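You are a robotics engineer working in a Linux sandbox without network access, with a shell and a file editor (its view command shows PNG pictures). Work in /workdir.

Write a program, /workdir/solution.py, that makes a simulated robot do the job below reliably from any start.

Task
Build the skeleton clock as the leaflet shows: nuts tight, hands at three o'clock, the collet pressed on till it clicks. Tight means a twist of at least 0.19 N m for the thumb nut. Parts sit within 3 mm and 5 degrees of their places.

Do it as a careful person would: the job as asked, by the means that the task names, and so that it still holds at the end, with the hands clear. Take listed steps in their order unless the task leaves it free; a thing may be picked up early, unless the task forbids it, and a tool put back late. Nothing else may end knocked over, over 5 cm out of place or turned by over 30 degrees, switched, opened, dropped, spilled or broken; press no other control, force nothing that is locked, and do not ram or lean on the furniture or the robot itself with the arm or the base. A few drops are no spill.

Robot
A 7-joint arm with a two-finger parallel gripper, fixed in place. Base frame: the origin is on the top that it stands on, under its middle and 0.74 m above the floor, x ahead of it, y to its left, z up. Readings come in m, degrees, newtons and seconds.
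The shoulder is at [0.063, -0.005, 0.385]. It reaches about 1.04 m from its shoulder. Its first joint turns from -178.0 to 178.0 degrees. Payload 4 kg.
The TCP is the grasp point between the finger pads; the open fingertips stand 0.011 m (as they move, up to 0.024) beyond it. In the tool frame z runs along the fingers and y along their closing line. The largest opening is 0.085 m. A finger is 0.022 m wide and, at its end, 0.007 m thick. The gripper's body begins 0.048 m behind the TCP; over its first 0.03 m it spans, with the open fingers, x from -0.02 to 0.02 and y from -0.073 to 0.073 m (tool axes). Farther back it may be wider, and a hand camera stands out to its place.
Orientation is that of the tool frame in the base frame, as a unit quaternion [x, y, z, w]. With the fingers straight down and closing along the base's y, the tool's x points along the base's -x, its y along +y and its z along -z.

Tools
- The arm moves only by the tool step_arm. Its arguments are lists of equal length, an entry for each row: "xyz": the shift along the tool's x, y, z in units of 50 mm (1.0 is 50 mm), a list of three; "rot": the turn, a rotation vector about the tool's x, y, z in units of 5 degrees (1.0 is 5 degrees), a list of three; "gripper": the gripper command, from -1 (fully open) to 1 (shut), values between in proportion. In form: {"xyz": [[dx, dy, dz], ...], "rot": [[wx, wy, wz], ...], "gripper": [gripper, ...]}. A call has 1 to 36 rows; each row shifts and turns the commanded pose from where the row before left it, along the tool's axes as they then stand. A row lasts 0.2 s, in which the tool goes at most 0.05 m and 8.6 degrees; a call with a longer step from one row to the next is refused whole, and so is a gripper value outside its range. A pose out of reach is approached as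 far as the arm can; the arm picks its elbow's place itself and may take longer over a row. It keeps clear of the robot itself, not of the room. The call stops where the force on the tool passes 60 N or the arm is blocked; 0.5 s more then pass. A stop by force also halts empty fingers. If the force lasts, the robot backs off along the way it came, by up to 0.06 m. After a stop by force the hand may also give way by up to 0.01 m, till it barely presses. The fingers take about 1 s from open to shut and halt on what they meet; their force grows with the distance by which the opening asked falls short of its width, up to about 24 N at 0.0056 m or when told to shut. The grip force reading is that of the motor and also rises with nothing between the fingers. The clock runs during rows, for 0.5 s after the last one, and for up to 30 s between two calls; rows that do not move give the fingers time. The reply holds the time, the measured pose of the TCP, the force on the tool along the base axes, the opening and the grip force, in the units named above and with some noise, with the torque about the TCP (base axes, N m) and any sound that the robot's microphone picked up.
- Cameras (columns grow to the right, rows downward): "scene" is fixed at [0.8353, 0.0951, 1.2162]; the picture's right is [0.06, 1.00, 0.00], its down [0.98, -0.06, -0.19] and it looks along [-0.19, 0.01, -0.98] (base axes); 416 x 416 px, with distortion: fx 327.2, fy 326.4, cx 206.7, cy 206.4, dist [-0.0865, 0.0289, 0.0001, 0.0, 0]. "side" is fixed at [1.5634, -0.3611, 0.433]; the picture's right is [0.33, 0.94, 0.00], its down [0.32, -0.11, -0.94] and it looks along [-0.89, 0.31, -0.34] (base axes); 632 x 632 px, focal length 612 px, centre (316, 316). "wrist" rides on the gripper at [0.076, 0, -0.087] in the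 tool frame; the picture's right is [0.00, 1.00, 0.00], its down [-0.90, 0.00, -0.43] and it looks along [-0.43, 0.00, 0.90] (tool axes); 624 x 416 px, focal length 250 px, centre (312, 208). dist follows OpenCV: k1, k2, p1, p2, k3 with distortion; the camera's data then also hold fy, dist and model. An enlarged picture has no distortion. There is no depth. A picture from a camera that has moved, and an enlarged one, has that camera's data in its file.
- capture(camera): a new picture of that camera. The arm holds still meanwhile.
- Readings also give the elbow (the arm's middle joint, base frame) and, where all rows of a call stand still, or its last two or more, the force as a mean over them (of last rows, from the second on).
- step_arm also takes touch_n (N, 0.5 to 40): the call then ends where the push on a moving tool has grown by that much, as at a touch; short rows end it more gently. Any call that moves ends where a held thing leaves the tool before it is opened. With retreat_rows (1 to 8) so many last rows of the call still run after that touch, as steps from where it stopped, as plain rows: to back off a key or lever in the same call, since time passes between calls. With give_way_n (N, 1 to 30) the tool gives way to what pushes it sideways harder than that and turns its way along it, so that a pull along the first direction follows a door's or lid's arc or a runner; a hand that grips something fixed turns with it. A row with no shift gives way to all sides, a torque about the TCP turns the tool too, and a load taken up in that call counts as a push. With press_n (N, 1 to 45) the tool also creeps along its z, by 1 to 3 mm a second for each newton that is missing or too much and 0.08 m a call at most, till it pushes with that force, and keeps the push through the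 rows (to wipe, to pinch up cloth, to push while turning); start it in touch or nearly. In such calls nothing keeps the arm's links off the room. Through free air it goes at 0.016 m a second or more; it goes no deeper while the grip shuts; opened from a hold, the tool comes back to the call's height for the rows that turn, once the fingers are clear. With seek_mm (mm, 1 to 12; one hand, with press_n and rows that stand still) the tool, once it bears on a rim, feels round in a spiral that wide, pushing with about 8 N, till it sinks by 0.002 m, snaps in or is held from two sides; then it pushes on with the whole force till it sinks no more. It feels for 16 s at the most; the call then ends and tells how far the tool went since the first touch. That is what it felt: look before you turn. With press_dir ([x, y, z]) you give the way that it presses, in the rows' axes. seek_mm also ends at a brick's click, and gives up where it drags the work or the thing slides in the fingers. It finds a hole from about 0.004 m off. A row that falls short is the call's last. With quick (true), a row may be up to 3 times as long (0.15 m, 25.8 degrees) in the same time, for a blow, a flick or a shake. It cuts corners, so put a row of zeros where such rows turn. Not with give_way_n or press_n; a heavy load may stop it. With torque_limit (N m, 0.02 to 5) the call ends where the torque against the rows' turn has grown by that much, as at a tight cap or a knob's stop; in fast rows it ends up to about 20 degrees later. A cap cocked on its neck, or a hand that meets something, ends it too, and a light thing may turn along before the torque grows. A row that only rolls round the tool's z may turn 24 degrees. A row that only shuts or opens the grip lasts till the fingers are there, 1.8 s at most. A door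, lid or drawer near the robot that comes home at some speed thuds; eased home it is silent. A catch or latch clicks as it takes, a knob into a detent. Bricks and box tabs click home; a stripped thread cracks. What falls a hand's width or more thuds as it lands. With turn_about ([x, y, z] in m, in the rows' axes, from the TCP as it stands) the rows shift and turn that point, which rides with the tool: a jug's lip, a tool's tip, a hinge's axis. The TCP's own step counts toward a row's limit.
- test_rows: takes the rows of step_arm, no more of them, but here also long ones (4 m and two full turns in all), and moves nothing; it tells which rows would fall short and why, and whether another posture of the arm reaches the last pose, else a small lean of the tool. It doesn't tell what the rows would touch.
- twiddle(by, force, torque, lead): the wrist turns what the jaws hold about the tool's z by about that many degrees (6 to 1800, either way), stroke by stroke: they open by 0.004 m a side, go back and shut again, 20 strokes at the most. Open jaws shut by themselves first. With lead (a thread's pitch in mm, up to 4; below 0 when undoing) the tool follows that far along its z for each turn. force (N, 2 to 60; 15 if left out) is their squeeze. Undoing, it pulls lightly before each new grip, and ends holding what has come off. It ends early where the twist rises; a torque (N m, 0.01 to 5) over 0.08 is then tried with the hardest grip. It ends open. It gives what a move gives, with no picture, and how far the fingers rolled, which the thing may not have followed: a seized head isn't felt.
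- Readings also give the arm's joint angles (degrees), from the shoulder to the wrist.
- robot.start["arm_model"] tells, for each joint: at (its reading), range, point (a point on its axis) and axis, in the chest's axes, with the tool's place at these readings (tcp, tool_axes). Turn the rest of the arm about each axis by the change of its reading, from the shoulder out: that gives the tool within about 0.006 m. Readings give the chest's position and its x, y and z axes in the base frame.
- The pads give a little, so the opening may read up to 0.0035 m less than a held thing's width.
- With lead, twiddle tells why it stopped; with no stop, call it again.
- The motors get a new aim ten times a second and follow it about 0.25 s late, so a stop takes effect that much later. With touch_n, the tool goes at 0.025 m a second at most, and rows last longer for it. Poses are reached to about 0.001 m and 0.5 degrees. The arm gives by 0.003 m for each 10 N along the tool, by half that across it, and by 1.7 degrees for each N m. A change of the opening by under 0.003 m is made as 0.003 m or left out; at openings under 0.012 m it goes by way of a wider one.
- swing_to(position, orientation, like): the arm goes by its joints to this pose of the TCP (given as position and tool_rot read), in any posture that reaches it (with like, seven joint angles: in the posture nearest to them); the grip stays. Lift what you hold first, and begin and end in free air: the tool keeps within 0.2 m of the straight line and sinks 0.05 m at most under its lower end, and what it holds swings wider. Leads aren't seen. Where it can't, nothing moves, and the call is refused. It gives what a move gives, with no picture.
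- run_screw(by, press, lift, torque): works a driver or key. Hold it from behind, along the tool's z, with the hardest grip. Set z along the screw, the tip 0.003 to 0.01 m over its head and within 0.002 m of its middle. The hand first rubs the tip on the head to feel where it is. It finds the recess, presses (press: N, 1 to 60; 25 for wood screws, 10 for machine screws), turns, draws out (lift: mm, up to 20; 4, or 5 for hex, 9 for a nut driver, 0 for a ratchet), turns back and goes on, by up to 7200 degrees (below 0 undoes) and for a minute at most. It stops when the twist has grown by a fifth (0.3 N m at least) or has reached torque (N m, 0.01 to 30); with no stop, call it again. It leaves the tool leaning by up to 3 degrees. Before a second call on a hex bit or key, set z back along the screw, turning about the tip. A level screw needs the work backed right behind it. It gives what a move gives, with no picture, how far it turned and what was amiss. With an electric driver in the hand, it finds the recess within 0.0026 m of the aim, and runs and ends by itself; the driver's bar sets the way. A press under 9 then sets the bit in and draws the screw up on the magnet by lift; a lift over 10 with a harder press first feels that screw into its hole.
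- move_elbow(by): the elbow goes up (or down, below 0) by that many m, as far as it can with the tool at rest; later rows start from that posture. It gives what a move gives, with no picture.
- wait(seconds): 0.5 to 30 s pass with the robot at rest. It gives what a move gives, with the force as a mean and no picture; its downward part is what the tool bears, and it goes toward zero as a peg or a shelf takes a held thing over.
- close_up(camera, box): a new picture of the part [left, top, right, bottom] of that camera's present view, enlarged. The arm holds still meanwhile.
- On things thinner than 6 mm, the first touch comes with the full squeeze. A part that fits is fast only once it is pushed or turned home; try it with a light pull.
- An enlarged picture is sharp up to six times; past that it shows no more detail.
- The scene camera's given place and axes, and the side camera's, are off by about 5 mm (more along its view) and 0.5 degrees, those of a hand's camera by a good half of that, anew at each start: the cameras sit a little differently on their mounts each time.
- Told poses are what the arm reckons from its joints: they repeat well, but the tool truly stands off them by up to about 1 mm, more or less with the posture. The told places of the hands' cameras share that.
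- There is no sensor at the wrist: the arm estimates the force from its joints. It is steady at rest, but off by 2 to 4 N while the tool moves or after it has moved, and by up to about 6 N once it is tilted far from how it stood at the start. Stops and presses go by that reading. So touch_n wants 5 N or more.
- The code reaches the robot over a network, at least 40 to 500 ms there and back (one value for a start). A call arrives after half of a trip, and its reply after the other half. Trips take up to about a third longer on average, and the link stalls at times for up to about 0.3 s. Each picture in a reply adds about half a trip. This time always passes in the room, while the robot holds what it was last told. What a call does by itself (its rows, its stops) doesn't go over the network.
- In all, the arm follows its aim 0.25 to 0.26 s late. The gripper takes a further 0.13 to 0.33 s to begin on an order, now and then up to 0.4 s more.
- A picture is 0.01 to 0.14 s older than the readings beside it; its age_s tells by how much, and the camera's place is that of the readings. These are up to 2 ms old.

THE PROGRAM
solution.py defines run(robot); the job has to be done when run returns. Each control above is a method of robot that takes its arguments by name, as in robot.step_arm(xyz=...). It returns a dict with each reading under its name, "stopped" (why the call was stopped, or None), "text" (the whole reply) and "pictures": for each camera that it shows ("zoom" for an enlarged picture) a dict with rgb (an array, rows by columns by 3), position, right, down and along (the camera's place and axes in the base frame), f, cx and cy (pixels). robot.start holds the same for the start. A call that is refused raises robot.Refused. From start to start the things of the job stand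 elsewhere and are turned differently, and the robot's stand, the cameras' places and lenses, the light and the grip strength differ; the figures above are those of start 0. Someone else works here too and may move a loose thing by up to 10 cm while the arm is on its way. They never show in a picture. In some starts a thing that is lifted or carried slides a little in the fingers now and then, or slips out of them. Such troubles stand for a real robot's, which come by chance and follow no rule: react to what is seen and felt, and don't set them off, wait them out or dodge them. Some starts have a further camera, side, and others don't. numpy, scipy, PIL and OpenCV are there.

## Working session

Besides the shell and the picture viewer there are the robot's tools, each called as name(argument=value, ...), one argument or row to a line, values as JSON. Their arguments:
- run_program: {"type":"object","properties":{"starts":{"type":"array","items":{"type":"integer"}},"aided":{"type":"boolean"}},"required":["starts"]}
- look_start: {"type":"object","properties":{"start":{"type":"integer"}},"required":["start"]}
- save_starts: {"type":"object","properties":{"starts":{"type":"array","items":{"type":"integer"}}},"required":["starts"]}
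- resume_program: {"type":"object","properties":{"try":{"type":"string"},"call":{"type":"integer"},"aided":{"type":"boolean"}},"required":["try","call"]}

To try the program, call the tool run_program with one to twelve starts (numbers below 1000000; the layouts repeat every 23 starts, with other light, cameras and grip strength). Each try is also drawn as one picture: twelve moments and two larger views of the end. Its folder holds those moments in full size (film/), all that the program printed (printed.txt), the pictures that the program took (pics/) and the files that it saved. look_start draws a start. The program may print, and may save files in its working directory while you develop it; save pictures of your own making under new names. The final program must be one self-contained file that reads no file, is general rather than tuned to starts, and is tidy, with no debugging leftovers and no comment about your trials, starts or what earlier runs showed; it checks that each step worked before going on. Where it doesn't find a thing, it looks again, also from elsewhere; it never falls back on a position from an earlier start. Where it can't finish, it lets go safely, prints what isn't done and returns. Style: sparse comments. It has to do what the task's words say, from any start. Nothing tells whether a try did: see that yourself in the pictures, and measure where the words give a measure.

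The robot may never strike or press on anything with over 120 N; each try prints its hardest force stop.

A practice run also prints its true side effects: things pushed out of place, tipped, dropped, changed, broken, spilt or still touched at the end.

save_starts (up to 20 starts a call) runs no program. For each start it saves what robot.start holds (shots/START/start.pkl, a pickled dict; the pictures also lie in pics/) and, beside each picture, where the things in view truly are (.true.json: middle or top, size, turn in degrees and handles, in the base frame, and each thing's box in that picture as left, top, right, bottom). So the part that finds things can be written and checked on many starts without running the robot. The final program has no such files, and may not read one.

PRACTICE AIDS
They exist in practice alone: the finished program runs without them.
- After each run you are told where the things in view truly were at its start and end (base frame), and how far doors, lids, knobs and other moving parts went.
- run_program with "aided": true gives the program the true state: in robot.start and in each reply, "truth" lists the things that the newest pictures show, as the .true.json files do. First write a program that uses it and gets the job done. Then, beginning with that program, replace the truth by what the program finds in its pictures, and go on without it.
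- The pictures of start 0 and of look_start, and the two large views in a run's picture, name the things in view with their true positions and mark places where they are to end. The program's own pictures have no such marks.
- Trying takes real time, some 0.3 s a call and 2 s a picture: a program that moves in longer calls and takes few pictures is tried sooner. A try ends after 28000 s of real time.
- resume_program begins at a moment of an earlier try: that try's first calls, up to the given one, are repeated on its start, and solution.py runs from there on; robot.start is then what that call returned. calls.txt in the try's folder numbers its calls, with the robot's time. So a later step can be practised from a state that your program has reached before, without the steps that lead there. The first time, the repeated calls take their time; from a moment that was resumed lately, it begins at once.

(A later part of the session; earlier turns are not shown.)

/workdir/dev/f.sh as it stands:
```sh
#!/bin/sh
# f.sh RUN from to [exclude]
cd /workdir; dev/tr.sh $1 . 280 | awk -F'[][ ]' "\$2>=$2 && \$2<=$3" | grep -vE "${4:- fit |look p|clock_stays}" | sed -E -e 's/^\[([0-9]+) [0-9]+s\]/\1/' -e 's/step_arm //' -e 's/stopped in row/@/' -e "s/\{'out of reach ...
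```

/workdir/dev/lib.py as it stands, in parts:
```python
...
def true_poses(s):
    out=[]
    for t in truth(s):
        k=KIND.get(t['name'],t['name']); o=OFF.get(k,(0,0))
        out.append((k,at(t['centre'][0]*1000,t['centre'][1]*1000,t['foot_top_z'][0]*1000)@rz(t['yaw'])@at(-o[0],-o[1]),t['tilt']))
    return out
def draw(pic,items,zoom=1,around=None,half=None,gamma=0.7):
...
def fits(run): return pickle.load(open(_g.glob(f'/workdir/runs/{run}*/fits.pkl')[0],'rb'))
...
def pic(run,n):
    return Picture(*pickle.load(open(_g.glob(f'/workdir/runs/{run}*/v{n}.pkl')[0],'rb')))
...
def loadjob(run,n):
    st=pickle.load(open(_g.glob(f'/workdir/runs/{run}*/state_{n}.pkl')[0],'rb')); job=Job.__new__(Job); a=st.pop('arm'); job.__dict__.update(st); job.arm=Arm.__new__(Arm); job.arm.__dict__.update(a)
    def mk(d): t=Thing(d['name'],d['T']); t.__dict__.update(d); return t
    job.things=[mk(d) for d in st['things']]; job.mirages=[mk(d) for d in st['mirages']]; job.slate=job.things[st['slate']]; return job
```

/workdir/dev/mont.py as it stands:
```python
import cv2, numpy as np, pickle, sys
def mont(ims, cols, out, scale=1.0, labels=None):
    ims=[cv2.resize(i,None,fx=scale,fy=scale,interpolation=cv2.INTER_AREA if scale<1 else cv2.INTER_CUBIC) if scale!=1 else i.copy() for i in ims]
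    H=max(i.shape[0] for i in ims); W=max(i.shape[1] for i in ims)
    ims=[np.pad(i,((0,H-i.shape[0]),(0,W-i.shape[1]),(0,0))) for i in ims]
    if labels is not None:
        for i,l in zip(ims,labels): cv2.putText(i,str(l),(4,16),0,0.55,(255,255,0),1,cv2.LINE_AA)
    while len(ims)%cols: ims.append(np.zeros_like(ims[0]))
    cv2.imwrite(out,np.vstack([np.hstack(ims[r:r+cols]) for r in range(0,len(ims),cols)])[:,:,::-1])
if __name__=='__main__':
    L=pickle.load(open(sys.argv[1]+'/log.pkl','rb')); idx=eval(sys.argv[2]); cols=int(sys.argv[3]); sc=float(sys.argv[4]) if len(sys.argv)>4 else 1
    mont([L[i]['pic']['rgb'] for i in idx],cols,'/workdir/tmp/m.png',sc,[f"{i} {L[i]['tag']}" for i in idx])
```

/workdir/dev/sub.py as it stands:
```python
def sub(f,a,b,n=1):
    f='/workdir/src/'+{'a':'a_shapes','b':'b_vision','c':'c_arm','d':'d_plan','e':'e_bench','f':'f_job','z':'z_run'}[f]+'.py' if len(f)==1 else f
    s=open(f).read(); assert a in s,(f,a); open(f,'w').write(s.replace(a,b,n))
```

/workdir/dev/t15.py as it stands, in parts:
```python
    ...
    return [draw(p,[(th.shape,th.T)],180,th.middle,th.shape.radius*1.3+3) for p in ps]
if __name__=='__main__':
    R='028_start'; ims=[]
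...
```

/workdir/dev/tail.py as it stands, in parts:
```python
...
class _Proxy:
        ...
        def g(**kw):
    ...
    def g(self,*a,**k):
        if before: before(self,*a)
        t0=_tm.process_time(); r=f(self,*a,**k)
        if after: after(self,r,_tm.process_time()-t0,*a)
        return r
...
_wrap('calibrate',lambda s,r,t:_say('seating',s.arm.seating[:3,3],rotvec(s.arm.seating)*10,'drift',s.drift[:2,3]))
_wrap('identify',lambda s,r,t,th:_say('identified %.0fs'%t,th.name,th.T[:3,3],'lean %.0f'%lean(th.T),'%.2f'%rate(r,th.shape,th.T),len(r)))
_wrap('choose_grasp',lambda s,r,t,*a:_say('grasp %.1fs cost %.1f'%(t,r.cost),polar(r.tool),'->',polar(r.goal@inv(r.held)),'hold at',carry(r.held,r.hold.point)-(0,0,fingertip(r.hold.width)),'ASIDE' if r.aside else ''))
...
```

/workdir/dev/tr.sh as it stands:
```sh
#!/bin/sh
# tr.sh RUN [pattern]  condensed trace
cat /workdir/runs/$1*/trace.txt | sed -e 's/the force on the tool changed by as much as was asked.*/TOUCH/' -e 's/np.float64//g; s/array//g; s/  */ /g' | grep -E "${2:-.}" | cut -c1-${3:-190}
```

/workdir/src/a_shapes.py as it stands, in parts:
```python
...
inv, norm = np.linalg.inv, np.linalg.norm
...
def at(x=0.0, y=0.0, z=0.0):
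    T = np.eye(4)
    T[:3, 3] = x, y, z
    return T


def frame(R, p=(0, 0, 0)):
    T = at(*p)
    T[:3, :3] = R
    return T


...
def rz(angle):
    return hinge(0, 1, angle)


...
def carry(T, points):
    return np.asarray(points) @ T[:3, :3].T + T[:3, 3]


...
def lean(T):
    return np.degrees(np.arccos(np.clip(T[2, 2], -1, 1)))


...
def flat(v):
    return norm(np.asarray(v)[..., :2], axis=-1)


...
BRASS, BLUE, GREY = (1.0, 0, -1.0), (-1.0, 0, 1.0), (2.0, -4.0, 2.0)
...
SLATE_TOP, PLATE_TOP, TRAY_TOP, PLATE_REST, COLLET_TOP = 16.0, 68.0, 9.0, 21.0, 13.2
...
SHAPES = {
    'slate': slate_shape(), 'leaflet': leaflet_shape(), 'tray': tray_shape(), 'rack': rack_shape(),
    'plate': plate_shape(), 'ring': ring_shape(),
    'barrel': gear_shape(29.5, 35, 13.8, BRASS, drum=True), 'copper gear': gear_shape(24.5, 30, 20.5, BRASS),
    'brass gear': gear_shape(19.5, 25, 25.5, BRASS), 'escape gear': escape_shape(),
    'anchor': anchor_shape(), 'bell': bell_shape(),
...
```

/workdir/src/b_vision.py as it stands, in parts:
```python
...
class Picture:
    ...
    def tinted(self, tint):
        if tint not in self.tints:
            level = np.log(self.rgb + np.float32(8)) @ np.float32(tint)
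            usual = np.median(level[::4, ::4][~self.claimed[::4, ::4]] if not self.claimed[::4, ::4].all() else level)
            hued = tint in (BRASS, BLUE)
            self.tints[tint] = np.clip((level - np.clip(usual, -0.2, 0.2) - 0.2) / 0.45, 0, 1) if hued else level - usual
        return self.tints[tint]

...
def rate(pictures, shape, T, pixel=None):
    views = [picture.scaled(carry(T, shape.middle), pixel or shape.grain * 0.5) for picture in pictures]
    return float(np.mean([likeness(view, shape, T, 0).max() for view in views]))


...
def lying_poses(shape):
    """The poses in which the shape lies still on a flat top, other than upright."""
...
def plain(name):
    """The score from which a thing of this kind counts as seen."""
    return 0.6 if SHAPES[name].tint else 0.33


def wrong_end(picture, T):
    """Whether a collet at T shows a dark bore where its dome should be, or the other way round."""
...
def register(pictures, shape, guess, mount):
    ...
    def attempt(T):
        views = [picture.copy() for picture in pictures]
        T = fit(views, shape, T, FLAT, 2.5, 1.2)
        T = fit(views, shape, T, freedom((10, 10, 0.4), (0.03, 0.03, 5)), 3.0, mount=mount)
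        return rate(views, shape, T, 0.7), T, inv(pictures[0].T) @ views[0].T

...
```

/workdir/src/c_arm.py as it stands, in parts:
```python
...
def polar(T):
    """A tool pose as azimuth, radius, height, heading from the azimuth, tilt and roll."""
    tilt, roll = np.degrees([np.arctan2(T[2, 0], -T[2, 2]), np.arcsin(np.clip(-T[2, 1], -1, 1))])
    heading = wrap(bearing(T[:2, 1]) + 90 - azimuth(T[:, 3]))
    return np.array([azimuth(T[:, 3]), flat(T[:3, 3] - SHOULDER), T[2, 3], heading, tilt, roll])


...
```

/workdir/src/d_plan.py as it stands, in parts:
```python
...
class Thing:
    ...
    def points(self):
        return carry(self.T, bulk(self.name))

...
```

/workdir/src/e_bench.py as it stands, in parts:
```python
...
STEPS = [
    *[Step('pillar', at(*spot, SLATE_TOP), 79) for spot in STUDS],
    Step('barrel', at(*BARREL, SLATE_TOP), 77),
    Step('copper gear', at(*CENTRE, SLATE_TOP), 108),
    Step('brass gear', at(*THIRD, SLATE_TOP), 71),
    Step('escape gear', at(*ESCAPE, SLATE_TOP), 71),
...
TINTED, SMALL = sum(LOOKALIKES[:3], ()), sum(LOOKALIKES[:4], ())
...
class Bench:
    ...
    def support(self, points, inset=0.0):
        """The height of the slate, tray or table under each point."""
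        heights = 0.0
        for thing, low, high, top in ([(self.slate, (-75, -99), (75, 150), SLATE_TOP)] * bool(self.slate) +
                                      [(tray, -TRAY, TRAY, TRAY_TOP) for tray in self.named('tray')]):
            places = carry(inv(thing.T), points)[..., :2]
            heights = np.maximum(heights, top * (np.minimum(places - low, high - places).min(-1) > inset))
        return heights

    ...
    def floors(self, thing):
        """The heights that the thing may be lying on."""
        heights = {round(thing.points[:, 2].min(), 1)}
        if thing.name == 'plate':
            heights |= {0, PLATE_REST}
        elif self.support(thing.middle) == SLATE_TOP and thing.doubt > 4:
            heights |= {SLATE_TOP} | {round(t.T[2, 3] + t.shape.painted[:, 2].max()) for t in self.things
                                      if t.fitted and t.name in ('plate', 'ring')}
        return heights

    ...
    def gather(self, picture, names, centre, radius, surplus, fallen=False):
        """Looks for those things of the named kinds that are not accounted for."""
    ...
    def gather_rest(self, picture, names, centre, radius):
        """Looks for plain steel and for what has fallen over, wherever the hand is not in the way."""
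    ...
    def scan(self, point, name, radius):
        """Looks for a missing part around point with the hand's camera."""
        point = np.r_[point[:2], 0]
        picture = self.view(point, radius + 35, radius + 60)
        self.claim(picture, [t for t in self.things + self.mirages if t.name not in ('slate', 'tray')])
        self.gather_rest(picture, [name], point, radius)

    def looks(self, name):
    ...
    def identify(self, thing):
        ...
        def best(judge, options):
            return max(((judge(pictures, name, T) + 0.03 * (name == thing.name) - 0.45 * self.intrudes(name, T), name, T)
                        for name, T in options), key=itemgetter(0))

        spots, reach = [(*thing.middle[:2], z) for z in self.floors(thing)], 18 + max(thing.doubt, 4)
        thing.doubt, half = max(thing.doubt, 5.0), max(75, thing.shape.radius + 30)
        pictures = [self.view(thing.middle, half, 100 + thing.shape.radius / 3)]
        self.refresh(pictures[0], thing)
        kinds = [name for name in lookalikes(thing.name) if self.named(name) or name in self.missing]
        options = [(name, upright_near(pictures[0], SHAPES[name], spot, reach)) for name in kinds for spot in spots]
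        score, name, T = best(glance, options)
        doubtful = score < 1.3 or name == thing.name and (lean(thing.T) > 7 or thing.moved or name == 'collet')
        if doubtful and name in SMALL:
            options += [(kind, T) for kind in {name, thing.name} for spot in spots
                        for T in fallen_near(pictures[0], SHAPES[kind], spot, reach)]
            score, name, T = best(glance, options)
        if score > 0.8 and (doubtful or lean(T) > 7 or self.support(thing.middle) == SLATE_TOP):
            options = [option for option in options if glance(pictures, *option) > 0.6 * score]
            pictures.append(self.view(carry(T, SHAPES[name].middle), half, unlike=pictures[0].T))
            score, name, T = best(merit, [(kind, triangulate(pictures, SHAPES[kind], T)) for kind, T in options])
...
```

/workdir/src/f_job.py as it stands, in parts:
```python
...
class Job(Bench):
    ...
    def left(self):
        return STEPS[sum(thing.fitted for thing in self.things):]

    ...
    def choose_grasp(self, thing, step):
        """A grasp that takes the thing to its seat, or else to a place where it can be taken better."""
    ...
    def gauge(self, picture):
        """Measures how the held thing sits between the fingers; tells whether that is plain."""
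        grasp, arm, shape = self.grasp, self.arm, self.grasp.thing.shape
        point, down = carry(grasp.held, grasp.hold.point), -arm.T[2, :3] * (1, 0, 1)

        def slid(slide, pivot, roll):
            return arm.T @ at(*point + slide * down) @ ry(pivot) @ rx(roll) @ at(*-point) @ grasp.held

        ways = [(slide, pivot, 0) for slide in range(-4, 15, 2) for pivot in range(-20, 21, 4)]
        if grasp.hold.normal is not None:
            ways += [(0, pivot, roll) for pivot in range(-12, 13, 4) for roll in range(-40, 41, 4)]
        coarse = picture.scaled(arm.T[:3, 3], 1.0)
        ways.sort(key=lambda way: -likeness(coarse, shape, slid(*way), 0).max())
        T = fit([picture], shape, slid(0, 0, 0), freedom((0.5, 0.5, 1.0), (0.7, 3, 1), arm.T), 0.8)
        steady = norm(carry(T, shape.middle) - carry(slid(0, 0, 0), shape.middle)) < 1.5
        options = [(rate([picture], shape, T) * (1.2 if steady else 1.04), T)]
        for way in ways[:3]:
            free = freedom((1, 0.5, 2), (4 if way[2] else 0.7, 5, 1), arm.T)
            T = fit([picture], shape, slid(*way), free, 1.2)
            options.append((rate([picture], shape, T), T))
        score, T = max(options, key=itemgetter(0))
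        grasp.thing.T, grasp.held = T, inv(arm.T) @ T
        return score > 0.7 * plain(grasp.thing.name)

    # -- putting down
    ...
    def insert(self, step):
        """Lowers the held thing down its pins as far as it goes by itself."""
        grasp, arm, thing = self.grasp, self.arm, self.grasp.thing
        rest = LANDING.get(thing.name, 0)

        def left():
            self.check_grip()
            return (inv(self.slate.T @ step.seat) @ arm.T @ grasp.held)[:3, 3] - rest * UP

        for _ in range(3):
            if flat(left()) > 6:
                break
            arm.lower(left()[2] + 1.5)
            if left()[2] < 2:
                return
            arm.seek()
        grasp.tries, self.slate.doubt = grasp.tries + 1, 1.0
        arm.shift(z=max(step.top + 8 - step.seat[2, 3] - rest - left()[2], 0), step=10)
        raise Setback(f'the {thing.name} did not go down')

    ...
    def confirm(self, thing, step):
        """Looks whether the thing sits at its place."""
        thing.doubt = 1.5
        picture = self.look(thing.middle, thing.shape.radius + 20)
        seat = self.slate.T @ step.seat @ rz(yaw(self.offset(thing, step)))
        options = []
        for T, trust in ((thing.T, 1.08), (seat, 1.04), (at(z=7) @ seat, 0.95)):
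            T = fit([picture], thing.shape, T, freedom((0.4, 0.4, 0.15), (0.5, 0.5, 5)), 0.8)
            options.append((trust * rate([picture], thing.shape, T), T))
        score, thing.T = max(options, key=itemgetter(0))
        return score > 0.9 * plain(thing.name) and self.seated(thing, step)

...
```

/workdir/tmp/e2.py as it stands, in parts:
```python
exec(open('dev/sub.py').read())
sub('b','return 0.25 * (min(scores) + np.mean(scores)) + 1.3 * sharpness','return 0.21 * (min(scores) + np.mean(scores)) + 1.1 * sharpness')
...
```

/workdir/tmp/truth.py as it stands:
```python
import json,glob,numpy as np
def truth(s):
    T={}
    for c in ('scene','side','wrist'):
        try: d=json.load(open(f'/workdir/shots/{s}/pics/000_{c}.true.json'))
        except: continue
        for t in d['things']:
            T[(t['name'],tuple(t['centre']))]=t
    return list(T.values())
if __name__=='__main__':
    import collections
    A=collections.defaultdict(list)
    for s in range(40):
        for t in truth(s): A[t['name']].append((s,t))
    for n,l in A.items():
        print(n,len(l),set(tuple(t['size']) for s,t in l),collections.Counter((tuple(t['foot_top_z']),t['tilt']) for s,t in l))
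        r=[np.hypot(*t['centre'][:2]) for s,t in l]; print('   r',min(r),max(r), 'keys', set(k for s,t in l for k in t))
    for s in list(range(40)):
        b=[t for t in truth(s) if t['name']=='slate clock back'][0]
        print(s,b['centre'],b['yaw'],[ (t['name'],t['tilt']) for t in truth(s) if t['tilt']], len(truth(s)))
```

View /workdir/tmp/m.png

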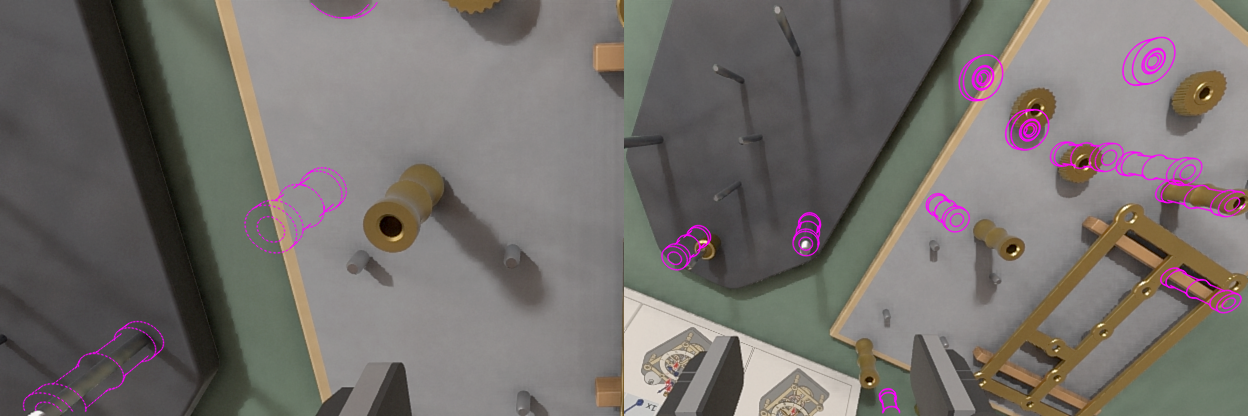

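```bash
cd /workdir && grep -h "seating" runs/02[5-9]*/trace.txt | grep "^\[2[0-9] " | sed 's/.*drift//' | tr '\n' ' '; echo; bash dev/f.sh 029_start22 10 10 'xxxx' 150 | grep "fit attempt" | head -12; cat > tmp/v1.py <<'EOF'
exec(open('/workdir/dev/lib.py').read())
R='029_start22'; p=pic(R,10); L=fits(R); es=[e for e in L if e['name']=='slate' and e['pics'][0][0]==10]
sh=SHAPES['slate']; best=max(es[1::2],key=lambda e:rate([p],sh,e['T'],0.7))
tt=[T for k,T,_ in true_poses(22) if k=='slate'][0]
ims=[draw(p,[(sh,best['T'])],600,carry(tt,sh.middle),190),draw(p,[(sh,tt)],600,carry(tt,sh.middle),190)]
print(best['T'][:3,3],tt[:3,3]); cv2.imwrite('/workdir/tmp/m.png',np.hstack(ims)[:,:,::-1])
EOF
python3 tmp/v1.py
```

```text
 [-8.2 -1.2]  [12.8 -0.1]  [10.1 -3.6]  [-11.2   3.4]  [ 3.9 -4.9]  [ 2.8 -6.4]  [17.5  0.9]  [2.9 1.7]  [-6.5  0.2]  [12.5  0.1]  [-0.3 -2.1]  [ 4.2 17.6]  [-6.6  0.2]  [12.5  0.1]  [2.  3.5]  [ 3.2 -6.5]  [13.5  1.2]  [2.9 1.5]  [-6.6 -4.1]  [ 5.5 -5.1]  [-0.8 -3.2]  [-9.7 -6.8]  [-13.1   3.8]  [  6.  -15.2]  [-14.   19.7]  [-5.5  1.4]  [-6.3 -9.5]  [-1.7  7.7]  [-4.  -2.9]  [ 0.4 -5.3]  [ 3.2 -3.2]  [32.5 31.9]  [-5.2  2.2]  [-16.4  30.4]  [0.4 1.5]  [ 8.2 -5.6] 
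10 fit attempt slate #0 [544.6 -37.1 0. ] yaw 45.8 lean 0.0 moved [-1.1 0. 0. ] 0.1 score 0.86
10 fit attempt slate #1 [545. -36.9 0. ] yaw 45.9 lean 0.0 moved [0.4 0.2 0. ] 0.1 score 0.86
10 fit attempt slate #2 [527.6 -74. 0. ] yaw 44.6 lean 0.0 moved [-1.2 -0.2 0. ] 1.4 score 0.63
10 fit attempt slate #3 [527.6 -73.9 0. ] yaw 44.4 lean 0.0 moved [0. 0. 0.] 0.1 score 0.63
10 fit attempt slate #4 [527.6 -73.9 0. ] yaw 44.5 lean 0.0 moved [-4.4 -2.5 0. ] 0.0 score 0.63
10 fit attempt slate #5 [527.6 -73.9 0.1] yaw 44.4 lean 0.0 moved [ 0. -0. 0.] 0.0 score 0.63
10 fit attempt slate #6 [527.5 -73.8 0. ] yaw 44.5 lean 0.0 moved [-0.1 -4.9 0. ] 0.1 score 0.63
10 fit attempt slate #7 [527.6 -73.9 0.1] yaw 44.4 lean 0.0 moved [ 0.1 -0.1 0. ] 0.1 score 0.63
10 fit attempt slate #8 [527.4 -73.8 0. ] yaw 44.5 lean 0.0 moved [ 4.1 -2.3 0. ] 0.1 score 0.62
10 fit attempt slate #9 [527.6 -73.9 0.1] yaw 44.4 lean 0.0 moved [ 0.2 -0.2 0. ] 0.1 score 0.63
10 fit attempt slate #10 [523.1 -78.3 0. ] yaw 44.3 lean 0.0 moved [-0.2 -1.9 0. ] 0.1 score 0.57
10 fit attempt slate #11 [523.1 -78.4 0.1] yaw 44.5 lean 0.0 moved [ 0. -0.1 0. ] 0.2 score 0.56Traceback (most recent call last):
  File "/workdir/tmp/v1.py", line 3, in <module>
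    sh=SHAPES['slate']; best=max(es[1::2],key=lambda e:rate([p],sh,e['T'],0.7))
                             ~~~^^^^^^^^^^^^^^^^^^^^^^^^^^^^^^^^^^^^^^^^^^^^^^^
ValueError: max() iterable argument is empty
```

View /workdir/tmp/m.png

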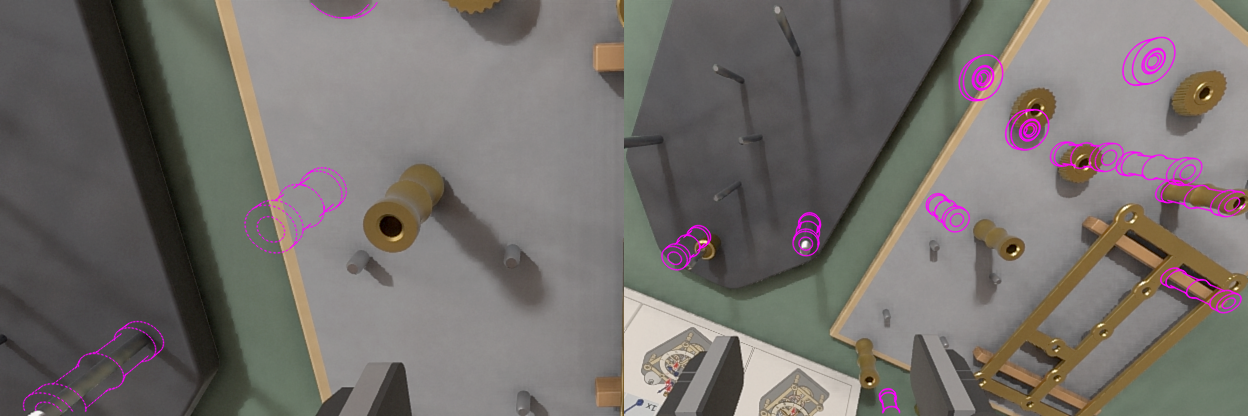

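```bash
cd /workdir && for a in "9 252 266" "27 288 301" "8 252 266"; do set -- $a; echo "== $1"; bash dev/f.sh 029_start$1 $2 $3 'look p|fit (fallen|attempt|gauge|tri)|clock_st' 230 | grep -E "twiddle|confirm|release|gauged| T " | cut -c1-210; done
```

```text
== 9
254 gauged nut [0.1 0.2 0.4] [ 0. 1.2 -0. ] 0.91 
256 gauged nut [ 0. 0.1 -0.3] [-0.3 -1.3 0. ] 0.69 
258 5 T [526.8 -33.1 99.6] F [-2.3 -0.7 4.9] w 24.8 [ -6 46 -3 102 4 32 -6] 
259 twiddle 0 {'by': 1800, 'force': 15, 'torque': 0.25, 'lead': 1.0} [527.8 -32.6 99.2] F [-0.7 0.3 0.6] w 37.2 [ 26 56 50 104 -57 49 -165] {'fingers rolled': 930.0, 'strokes': 6}
261 twiddle 0 {'by': 1800, 'force': 15, 'torque': 0.25, 'lead': 1.0} [527.9 -32.3 98.3] F [-1.2 -0.9 0.3] w 36.4 [ 26 56 49 103 -55 49 -167] {'fingers rolled': 720.0, 'strokes': 5}
263 twiddle 0 {'by': 1800, 'force': 15, 'torque': 0.25, 'lead': 1.0} [527.8 -32.7 98. ] F [-1.1 -0.6 0. ] w 37.7 [ 17 50 32 102 -38 40 -114] the twist at the wrist rose to the torque asked for {'fingers rolled'
264 twiddle 0 {'by': 45, 'force': 15, 'torque': 0.32, 'lead': 1.0} [527.9 -32.5 97.9] F [-0.2 -0.9 -0.2] w 36.8 [ 23 54 43 103 -50 46 -151] {'fingers rolled': 45.0, 'strokes': 2}
264 release at [58.4 90.4 71.3]
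266 fit confirm nut #446 [527.2 -32.3 70.8] yaw -176.5 lean 0.2 moved [-1.3 0.3 -0.2] 0.3 score 0.76
266 fit confirm nut #447 [528.5 -32.7 67.7] yaw -176.5 lean 0.2 moved [-0. 0.5 0. ] 0.2 score 0.77
266 fit confirm nut #448 [529.1 -32.8 74.8] yaw -176.5 lean 0.1 moved [0.6 0.3 0.1] 0.1 score 0.28
266 confirm nut NOT [-0.4 1.6 3.1] yaw 139.0 lean 0.2
== 27
289 gauged nut [-0. 0.1 -0.1] [ 0.2 -0.8 -0. ] 0.70 
293 5 T [592.7 -61.7 100.5] F [-0.6 1. 3.4] w 24.4 [-2 52 8 87 -9 42 26] 
294 twiddle 0 {'by': 1800, 'force': 15, 'torque': 0.25, 'lead': 1.0} [592.5 -61.6 97. ] F [-0.9 0.4 0.8] w 37.7 [ 19 60 48 88 -51 56 -163] {'fingers rolled': 940.0, 'strokes': 6}
296 twiddle 0 {'by': 1800, 'force': 15, 'torque': 0.25, 'lead': 1.0} [592.8 -62.3 95.4] F [ 0.3 -0.5 -0.2] w 37.7 [ 17 59 44 88 -49 54 -164] {'fingers rolled': 720.0, 'strokes': 5}
298 twiddle 0 {'by': 1800, 'force': 15, 'torque': 0.25, 'lead': 1.0} [592.8 -61.8 94.2] F [ 0. -0.9 0. ] w 37.7 [ 8 54 27 88 -32 45 -113] the twist at the wrist rose to the torque asked for {'fingers rolled': 5
299 twiddle 0 {'by': 45, 'force': 15, 'torque': 0.32, 'lead': 1.0} [593.2 -61.7 93.8] F [-0.8 -1.5 1. ] w 36.3 [ 15 57 39 89 -45 50 -149] {'fingers rolled': 45.0, 'strokes': 1}
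299 release at [-59.9 89.4 66.7]
301 fit confirm nut #505 [594. -62.2 66.3] yaw -148.0 lean 0.5 moved [-0.2 -0.6 0. ] 0.1 score 0.48
301 fit confirm nut #506 [593.2 -62.3 67.6] yaw -147.9 lean 0.2 moved [ 0.1 0.9 -0. ] 0.3 score 0.49
301 fit confirm nut #507 [593.9 -62.8 74.7] yaw -147.9 lean 0.1 moved [0.8 0.5 0.1] 0.1 score 0.11
301 confirm nut NOT [-1.3 -0.2 -1.3] yaw -8.3 lean 0.5
== 8
252 fit confirm bell #433 [466.7 29.5 36.7] yaw 62.2 lean 0.2 moved [0.2 0. 0. ] 0.3 score 0.72
252 fit confirm bell #434 [466.5 29.5 36.1] yaw 62.1 lean 0.3 moved [ 0.1 -0.1 0.1] 0.4 score 0.74
252 fit confirm bell #435 [466.3 29.5 43. ] yaw 62.2 lean 0.2 moved [-0.1 -0.1 0. ] 0.2 score 0.45
252 confirm bell OK [ 0.2 -0.3 0.7] yaw 15.0 lean 0.2
259 5 T [ 536.1 -212.2 26.5] F [ 0.7 -0.3 0.9] w 31.9 [-31 59 -11 90 18 32 31] 
264 gauged nut [-0. -0.3 0.4] [-0. 1.5 0. ] 0.77 
266 gauged nut [-0.2 0.1 0. ] [ 0.1 -1.3 -0. ] 0.73 
```

```bash
cd /workdir && cat > tmp/e3.py <<'EOF'
exec(open('dev/sub.py').read())
sub('b','''            usual = np.median(level[::4, ::4][~self.claimed[::4, ::4]] if not self.claimed[::4, ::4].all() else level)
''','''            free = level[::4, ::4][~self.claimed[::4, ::4]]
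            usual = np.percentile(free if len(free) else level, 20 if tint == GREY else 50)
''')
sub('b','''        return rate(views, shape, T, 0.7), T,''','''        return rate(views, shape, T, 0.7) + rate(views, shape, T), T,''')
sub('e','''        heights = {round(thing.points[:, 2].min(), 1)}
        if thing.name == 'plate':
            heights |= {0, PLATE_REST}
        elif''','''        heights = {*self.support(thing.points, -4)}
        if min(abs(thing.points[:, 2].min() - height) for height in heights) > 2:
            heights.add(thing.points[:, 2].min())
        if thing.name == 'plate':
            heights = {0, PLATE_REST, thing.points[:, 2].min()}
        elif''')
sub('e','''        heights = 0.0
        for thing, low''','''        heights = np.zeros(np.shape(points)[:-1])
        for thing, low''')
sub('e','''name == thing.name and (lean(thing.T) > 7 or thing.moved or name == 'collet')''','''name == thing.name and (lean(thing.T) > 7 or thing.moved or thing.trouble > 1 or name == 'collet')''')
sub('e','''        self.gather_rest(picture, [name], point, radius)
''','''        self.gather(picture, {name} & {*TINTED}, point, radius, 0.15)
        self.gather_rest(picture, [name], point, radius)
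''')
sub('f','''((thing.T, 1.08), (seat, 1.04), (at(z=7) @ seat, 0.95))''','''((thing.T, 1.0), (seat, 1.06), (at(z=7) @ seat, 0.95))''')
sub('f','''return score > 0.9 * plain(thing.name) and self.seated''','''return score > 0.7 * plain(thing.name) and self.seated''')
sub('f','''            if flat(left()) > 6:''','''            if flat(left()) > 4.7:''')
sub('f','''        return score > 0.7 * plain(grasp.thing.name)
''','''        return score > 0.7 * plain(grasp.thing.name) and not (grasp.thing.name == 'collet' and wrong_end(picture, T))
''')
EOF
python3 tmp/e3.py; cat > dev/t18.py <<'EOF'
# can every resting attitude be brought to its seat?
exec(open('/workdir/dev/lib.py').read())
st=lambda n:next(s for s in STEPS if s.name==n)
def attitudes(shape):
    out=[]
    for T in lying_poses(shape):
        d=T[2,:3]
        key=(flat(d),d[2]) if shape.period<360 else tuple(d)
        if all(norm(np.subtract(key,k))>0.05 for k,_ in out): out.append((key,T))
    return [T for _,T in out]
def settle(shape,T):
    if lean(T)<12: return T
    def ang(A):
        a,b=A[2,:3],T[2,:3]
        return (flat(a)*flat(b)+a[2]*b[2]) if shape.period<360 else a@b
    A=max(attitudes(shape),key=ang); a=A[2,:3]
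    if shape.period<360: a=np.r_[T[2,:2]/max(flat(T[2]),1e-9)*flat(a),a[2]]
    R=T@frame(Rotation.align_vectors([T[2,:3]],[a])[0].as_matrix()); m=carry(T,shape.middle)
    R=at(*m-carry(R,shape.middle))@R; return at(z=carry(T,shape.cloud[:,:3])[:,2].min()-carry(R,shape.cloud[:,:3])[:,2].min())@R
def chain(job,name,T):
    th=Thing(name,T,0.3); job.things=[t for t in job.things if t.name!=name]+[th]; s=''
    for k in range(5):
        try: g=job.choose_grasp(th,st(name))
        except Setback: return s+'NOWAY'
        if not g.aside: return s+'seat'
        s+='%.0f/%d>%d '%(g.cost,polar(g.tool)[4],polar(g.goal@inv(g.held))[4]); th.T=settle(th.shape,g.goal); s+='(%d) '%lean(th.T)
    return s+'STUCK'
if __name__=='__main__':
  for name in sys.argv[1:]:
    for A in attitudes(SHAPES[name]):
        for a in (10,130,250):
            job=loadjob('029_start16',237); t=time.time()
            r=chain(job,name,at(560,330,9)@rz(a)@A) if job.__setattr__('things',[t for t in job.things if t.name in('tray','slate','leaflet','pillar')]) is None else 0
            print(name,'lean %.0f'%lean(A),'down',-A[2,:3].round(1),a,r,'%.0fs'%(time.time()-t),flush=True)
EOF
(python3 dev/t18.py anchor "escape gear" bell > tmp/a.txt &  python3 dev/t18.py barrel "copper gear" "brass gear" "hour hand" nut collet > tmp/b.txt; wait); cat tmp/a.txt tmp/b.txt | cut -c1-150
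```

```text
Still running in the background as job /tmp/bash_jobs.1000/aa79925ec710 (pid 10656).
```

```bash
cd /workdir && cat tmp/a.txt tmp/b.txt | cut -c1-150
```

```text
anchor lean 90 down [ 0.5  0.9 -0. ] 10 113/-10>-9 (90) 109/0>0 (90) 109/0>0 (90) 109/0>0 (90) 109/0>0 (90) STUCK 12s
anchor lean 90 down [ 0.5  0.9 -0. ] 130 122/14>15 (90) 109/0>0 (90) 109/0>0 (90) 109/0>0 (90) 109/0>0 (90) STUCK 14s
anchor lean 90 down [ 0.5  0.9 -0. ] 250 116/0>0 (90) 109/0>0 (90) 109/0>0 (90) 109/0>0 (90) 109/0>0 (90) STUCK 13s
anchor lean 90 down [-0.5  0.9 -0. ] 10 113/-10>-10 (90) 108/0>0 (90) 108/0>0 (90) 108/0>0 (90) 108/0>0 (90) STUCK 11s
anchor lean 90 down [-0.5  0.9 -0. ] 130 119/10>9 (90) 108/0>0 (90) 108/0>0 (90) 108/0>0 (90) 108/0>0 (90) STUCK 13s
anchor lean 90 down [-0.5  0.9 -0. ] 250 116/0>0 (90) 108/0>0 (90) 108/0>0 (90) 108/0>0 (90) 108/0>0 (90) STUCK 12s
anchor lean 62 down [ 0.  -0.9 -0.5] 10 40/-20>42 (0) seat 5s
anchor lean 62 down [ 0.  -0.9 -0.5] 130 seat 5s
anchor lean 62 down [ 0.  -0.9 -0.5] 250 50/4>-57 (0) seat 5s
anchor lean 122 down [0.6 0.6 0.5] 10 59/-20>12 (90) 109/0>0 (90) 109/0>0 (90) 109/0>0 (90) 109/0>0 (90) STUCK 11s
anchor lean 122 down [0.6 0.6 0.5] 130 73/5>37 (90) 109/0>0 (90) 109/0>0 (90) 109/0>0 (90) 109/0>0 (90) STUCK 13s
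anchor lean 122 down [0.6 0.6 0.5] 250 68/-5>27 (90) 109/0>0 (90) 109/0>0 (90) 109/0>0 (90) 109/0>0 (90) STUCK 13s
anchor lean 122 down [-0.6  0.6  0.5] 10 59/-10>22 (90) 108/0>0 (90) 108/0>0 (90) 108/0>0 (90) 108/0>0 (90) STUCK 11s
anchor lean 122 down [-0.6  0.6  0.5] 130 67/0>32 (90) 108/0>0 (90) 108/0>0 (90) 108/0>0 (90) 108/0>0 (90) STUCK 15s
anchor lean 122 down [-0.6  0.6  0.5] 250 69/0>32 (90) 108/0>0 (90) 108/0>0 (90) 108/0>0 (90) 108/0>0 (90) STUCK 13s
anchor lean 140 down [ 0.  -0.6  0.8] 10 59/-5>30 (90) 42/-29>60 (0) seat 6s
anchor lean 140 down [ 0.  -0.6  0.8] 130 72/10>45 (90) 42/-29>60 (0) seat 9s
anchor lean 140 down [ 0.  -0.6  0.8] 250 68/0>35 (90) 42/-29>59 (0) seat 8s
anchor lean 90 down [ 0. -1. -0.] 10 107/-10>-10 (90) 106/-5>-5 (90) 106/-5>-5 (90) 106/-5>-5 (90) 106/-5>-5 (90) STUCK 10s
anchor lean 90 down [ 0. -1. -0.] 130 seat 5s
anchor lean 90 down [ 0. -1. -0.] 250 112/0>0 (90) 44/-35>55 (0) seat 8s
anchor lean 180 down [ 0. -0.  1.] 10 67/-20>55 (89) 45/-25>64 (0) seat 12s
anchor lean 180 down [ 0. -0.  1.] 130 67/-29>45 (122) 59/-29>2 (90) 108/0>0 (90) 108/0>0 (90) 108/0>0 (90) STUCK 16s
anchor lean 180 down [ 0. -0.  1.] 250 67/-20>54 (90) 42/-29>59 (0) seat 13s
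anchor lean 90 down [ 1. -0. -0.] 10 108/-5>-4 (89) 105/0>0 (89) 105/0>0 (89) 105/0>0 (89) 105/0>0 (89) STUCK 11s
anchor lean 90 down [ 1. -0. -0.] 130 seat 5s
anchor lean 90 down [ 1. -0. -0.] 250 112/0>0 (89) 105/0>0 (89) 105/0>0 (89) 105/0>0 (89) 105/0>0 (89) STUCK 13s
anchor lean 90 down [-1. -0. -0.] 10 108/-5>-4 (89) 105/0>0 (89) 105/0>0 (89) 105/0>0 (89) 105/0>0 (89) STUCK 11s
anchor lean 90 down [-1. -0. -0.] 130 seat 6s
anchor lean 90 down [-1. -0. -0.] 250 113/0>0 (89) 105/0>0 (89) 105/0>0 (89) 105/0>0 (89) 105/0>0 (89) STUCK 12s
escape gear lean 64 down [ 0.9 -0.  -0.4] 10 40/-20>43 (0) seat 5s
escape gear lean 64 down [ 0.9 -0.  -0.4] 130 seat 5s
escape gear lean 64 down [ 0.9 -0.  -0.4] 250 51/0>63 (0) seat 7s
escape gear lean 139 down [ 0.7 -0.   0.8] 10 59/-10>23 (90) 43/-35>55 (0) seat 7s
escape gear lean 139 down [ 0.7 -0.   0.8] 130 86/-35>-1 (90) 104/0>0 (90) 104/0>0 (90) 104/0>0 (90) 104/0>0 (90) STUCK 14s
escape gear lean 139 down [ 0.7 -0.   0.8] 250 69/0>33 (90) 43/-35>54 (0) seat 10s
escape gear lean 180 down [ 0. -0.  1.] 10 67/-20>55 (90) 43/-35>54 (0) seat 13s
escape gear lean 180 down [ 0. -0.  1.] 130 67/-20>55 (90) 43/-35>54 (0) seat 14s
escape gear lean 180 down [ 0. -0.  1.] 250 67/-20>54 (90) 43/-35>54 (0) seat 13s
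escape gear lean 90 down [ 1. -0. -0.] 10 104/0>0 (90) 104/0>0 (90) 104/0>0 (90) 104/0>0 (90) 104/0>0 (90) STUCK 12s
escape gear lean 90 down [ 1. -0. -0.] 130 seat 6s
escape gear lean 90 down [ 1. -0. -0.] 250 113/0>0 (90) 104/0>0 (90) 104/0>0 (90) 104/0>0 (90) 104/0>0 (90) STUCK 14s
bell lean 134 down [ 0.7 -0.   0.7] 10 58/-10>19 (112) 57/-5>17 (112) 57/0>22 (112) 57/0>22 (112) 57/0>22 (112) STUCK 9s
bell lean 134 down [ 0.7 -0.   0.7] 130 77/14>44 (112) 57/0>22 (112) 57/0>22 (112) 57/0>22 (112) 57/0>22 (112) STUCK 11s
bell lean 134 down [ 0.7 -0.   0.7] 250 67/0>29 (112) 57/0>22 (112) 57/0>22 (112) 57/0>22 (112) 57/0>22 (112) STUCK 7s
bell lean 180 down [ 0. -0.  1.] 10 68/-20>55 (112) 57/0>22 (112) 57/-20>2 (112) 57/0>22 (112) 57/0>22 (112) STUCK 9s
bell lean 180 down [ 0. -0.  1.] 130 68/-20>55 (112) 57/0>22 (112) 57/0>22 (112) 57/0>22 (112) 57/0>22 (112) STUCK 11s
bell lean 180 down [ 0. -0.  1.] 250 68/-20>54 (112) 57/0>22 (112) 57/0>22 (112) 57/-5>17 (112) 57/0>22 (112) STUCK 10s
bell lean 113 down [ 0.9 -0.   0.4] 10 57/-10>12 (112) 57/0>22 (112) 57/0>22 (112) 57/0>22 (112) 57/0>22 (112) STUCK 6s
bell lean 113 down [ 0.9 -0.   0.4] 130 73/14>37 (112) 57/0>22 (112) 57/0>22 (112) 57/0>22 (112) 57/0>22 (112) STUCK 9s
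bell lean 113 down [ 0.9 -0.   0.4] 250 65/0>22 (112) 57/0>22 (112) 57/0>22 (112) 57/0>22 (112) 57/0>22 (112) STUCK 10s
barrel lean 135 down [ 0.7 -0.   0.7] 10 58/-10>20 (90) 40/-29>60 (0) seat 7s
barrel lean 135 down [ 0.7 -0.   0.7] 130 96/50>4 (90) 48/-25>65 (0) seat 13s
barrel lean 135 down [ 0.7 -0.   0.7] 250 67/0>30 (90) 40/-29>60 (0) seat 10s
barrel lean 55 down [ 0.8 -0.  -0.6] 10 seat 2s
barrel lean 55 down [ 0.8 -0.  -0.6] 130 seat 4s
barrel lean 55 down [ 0.8 -0.  -0.6] 250 41/0>-54 (0) seat 3s
barrel lean 180 down [ 0. -0.  1.] 10 67/-25>50 (90) 40/-29>60 (0) seat 15s
barrel lean 180 down [ 0. -0.  1.] 130 67/-25>50 (90) 40/-29>59 (0) seat 15s
barrel lean 180 down [ 0. -0.  1.] 250 67/-25>50 (90) 40/-29>59 (0) seat 15s
barrel lean 90 down [ 1. -0. -0.] 10 101/0>0 (90) 101/0>0 (90) 101/0>0 (90) 101/0>0 (90) 101/0>0 (90) STUCK 16s
barrel lean 90 down [ 1. -0. -0.] 130 seat 6s
barrel lean 90 down [ 1. -0. -0.] 250 112/0>0 (90) 39/-50>40 (0) seat 6s
copper gear lean 39 down [ 0.6 -0.  -0.8] 10 seat 1s
copper gear lean 39 down [ 0.6 -0.  -0.8] 130 seat 2s
copper gear lean 39 down [ 0.6 -0.  -0.8] 250 seat 1s
copper gear lean 137 down [ 0.7 -0.   0.7] 10 58/-5>27 (90) 104/-10>-10 (90) 40/-25>65 (0) seat 7s
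copper gear lean 137 down [ 0.7 -0.   0.7] 130 84/25>57 (90) 104/-10>-10 (90) 40/-25>64 (0) seat 10s
copper gear lean 137 down [ 0.7 -0.   0.7] 250 67/0>32 (90) 104/-10>-9 (90) 40/-25>64 (0) seat 10s
copper gear lean 180 down [ 0. -0.  1.] 10 65/-20>55 (90) 104/-10>-10 (90) 40/-25>65 (0) seat 13s
copper gear lean 180 down [ 0. -0.  1.] 130 65/-20>55 (90) 104/-10>-10 (90) 40/-25>64 (0) seat 13s
copper gear lean 180 down [ 0. -0.  1.] 250 65/-20>54 (90) 104/-10>-10 (90) 40/-25>64 (0) seat 13s
copper gear lean 90 down [ 1. -0. -0.] 10 104/-10>-10 (90) 104/-10>-10 (90) 104/-10>-10 (90) 104/-10>-10 (90) 104/-10>-10 (90) STUCK 12s
copper gear lean 90 down [ 1. -0. -0.] 130 seat 4s
copper gear lean 90 down [ 1. -0. -0.] 250 112/0>0 (90) 104/-10>-10 (90) 104/-10>-10 (90) 104/-10>-10 (90) 104/-10>-10 (90) STUCK 13s
brass gear lean 138 down [ 0.7 -0.   0.7] 10 58/-10>22 (90) 43/-35>54 (0) seat 6s
brass gear lean 138 down [ 0.7 -0.   0.7] 130 90/25>57 (90) 43/-35>55 (0) seat 8s
brass gear lean 138 down [ 0.7 -0.   0.7] 250 69/0>32 (90) 43/-35>55 (0) seat 9s
brass gear lean 52 down [ 0.8 -0.  -0.6] 10 seat 1s
brass gear lean 52 down [ 0.8 -0.  -0.6] 130 seat 3s
brass gear lean 52 down [ 0.8 -0.  -0.6] 250 39/0>-51 (0) seat 3s
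brass gear lean 180 down [ 0. -0.  1.] 10 67/-20>55 (90) 43/-35>54 (0) seat 12s
brass gear lean 180 down [ 0. -0.  1.] 130 67/-20>55 (90) 43/-35>54 (0) seat 12s
brass gear lean 180 down [ 0. -0.  1.] 250 67/-20>54 (90) 43/-35>54 (0) seat 11s
brass gear lean 90 down [ 1. -0. -0.] 10 62/-25>65 (0) seat 3s
brass gear lean 90 down [ 1. -0. -0.] 130 seat 4s
brass gear lean 90 down [ 1. -0. -0.] 250 113/0>0 (90) 101/0>0 (90) 101/0>0 (90) 101/0>0 (90) 101/0>0 (90) STUCK 13s
hour hand lean 165 down [-0.   0.3  1. ] 10 63/0>59 (90) 104/0>0 (90) 104/0>0 (90) 104/0>0 (90) 104/0>0 (90) STUCK 11s
hour hand lean 165 down [-0.   0.3  1. ] 130 71/0>59 (90) 104/0>0 (90) 104/0>0 (90) 104/0>0 (90) 104/0>0 (90) STUCK 15s
hour hand lean 165 down [-0.   0.3  1. ] 250 75/5>64 (90) 104/0>0 (90) 104/0>0 (90) 104/0>0 (90) 104/0>0 (90) STUCK 12s
hour hand lean 90 down [-1.  0. -0.] 10 115/-20>-20 (90) 108/5>4 (90) 108/5>4 (90) 108/5>4 (90) 108/5>4 (90) STUCK 15s
hour hand lean 90 down [-1.  0. -0.] 130 116/-10>-10 (90) 108/5>4 (90) 108/5>4 (90) 108/5>4 (90) 108/5>4 (90) STUCK 16s
hour hand lean 90 down [-1.  0. -0.] 250 111/0>0 (90) 108/5>4 (90) 108/5>4 (90) 108/5>5 (90) 108/5>5 (90) STUCK 15s
hour hand lean 90 down [ 1.  0. -0.] 10 115/-20>-20 (90) 108/5>5 (90) 108/5>5 (90) 108/5>5 (90) 108/5>4 (90) STUCK 14s
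hour hand lean 90 down [ 1.  0. -0.] 130 111/0>0 (90) 108/5>4 (90) 108/5>4 (90) 108/5>5 (90) 108/5>5 (90) STUCK 14s
hour hand lean 90 down [ 1.  0. -0.] 250 119/14>15 (90) 108/5>5 (90) 108/5>4 (90) 108/5>4 (90) 108/5>5 (90) STUCK 14s
hour hand lean 45 down [ 0.7 -0.  -0.7] 10 seat 1s
hour hand lean 45 down [ 0.7 -0.  -0.7] 130 seat 2s
hour hand lean 45 down [ 0.7 -0.  -0.7] 250 51/14>59 (0) seat 2s
hour hand lean 45 down [-0.7 -0.  -0.7] 10 seat 1s
hour hand lean 45 down [-0.7 -0.  -0.7] 130 139/55>55 (45) seat 3s
hour hand lean 45 down [-0.7 -0.  -0.7] 250 50/10>55 (0) seat 4s
hour hand lean 90 down [-0.9  0.5 -0. ] 10 105/-5>-4 (90) 104/0>0 (90) 104/0>0 (90) 104/0>0 (90) 104/0>0 (90) STUCK 10s
hour hand lean 90 down [-0.9  0.5 -0. ] 130 112/0>0 (90) 104/0>0 (90) 104/0>0 (90) 104/0>0 (90) 104/0>0 (90) STUCK 12s
hour hand lean 90 down [-0.9  0.5 -0. ] 250 111/0>0 (90) 104/0>0 (90) 104/0>0 (90) 104/0>0 (90) 104/0>0 (90) STUCK 11s
hour hand lean 90 down [ 0.9  0.5 -0. ] 10 105/-5>-4 (90) 104/0>0 (90) 104/0>0 (90) 104/0>0 (90) 104/0>0 (90) STUCK 10s
hour hand lean 90 down [ 0.9  0.5 -0. ] 130 109/0>0 (90) 104/0>0 (90) 104/0>0 (90) 104/0>0 (90) 104/0>0 (90) STUCK 12s
hour hand lean 90 down [ 0.9  0.5 -0. ] 250 114/-5>-4 (90) 104/0>0 (90) 104/0>0 (90) 104/0>0 (90) 104/0>0 (90) STUCK 10s
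nut lean 180 down [ 0. -0.  1.] 10 95/-14>60 (90) 55/-35>54 (0) 29/-5>-5 (0) seat 9s
nut lean 180 down [ 0. -0.  1.] 130 95/-14>60 (90) 55/-35>55 (0) 29/-5>-5 (0) seat 8s
nut lean 180 down [ 0. -0.  1.] 250 95/-14>60 (90) 55/-35>55 (0) 29/-5>-5 (0) seat 7s
nut lean 25 down [ 0.4 -0.  -0.9] 10 seat 0s
nut lean 25 down [ 0.4 -0.  -0.9] 130 seat 1s
nut lean 25 down [ 0.4 -0.  -0.9] 250 32/-5>-30 (0) seat 1s
nut lean 90 down [ 1. -0. -0.] 10 103/-5>-4 (90) 49/-40>50 (0) seat 2s
nut lean 90 down [ 1. -0. -0.] 130 54/59>-30 (0) seat 1s
nut lean 90 down [ 1. -0. -0.] 250 108/0>0 (90) 101/0>0 (90) 101/0>0 (90) 101/0>0 (90) 101/0>0 (90) STUCK 7s
collet lean 90 down [ 1. -0. -0.] 10 103/-5>-4 (90) 101/0>0 (90) 101/0>0 (90) 101/0>0 (90) 101/0>0 (90) STUCK 11s
collet lean 90 down [ 1. -0. -0.] 130 seat 2s
collet lean 90 down [ 1. -0. -0.] 250 110/5>5 (90) 101/0>0 (90) 101/0>0 (90) 101/0>0 (90) 101/0>0 (90) STUCK 14s
```

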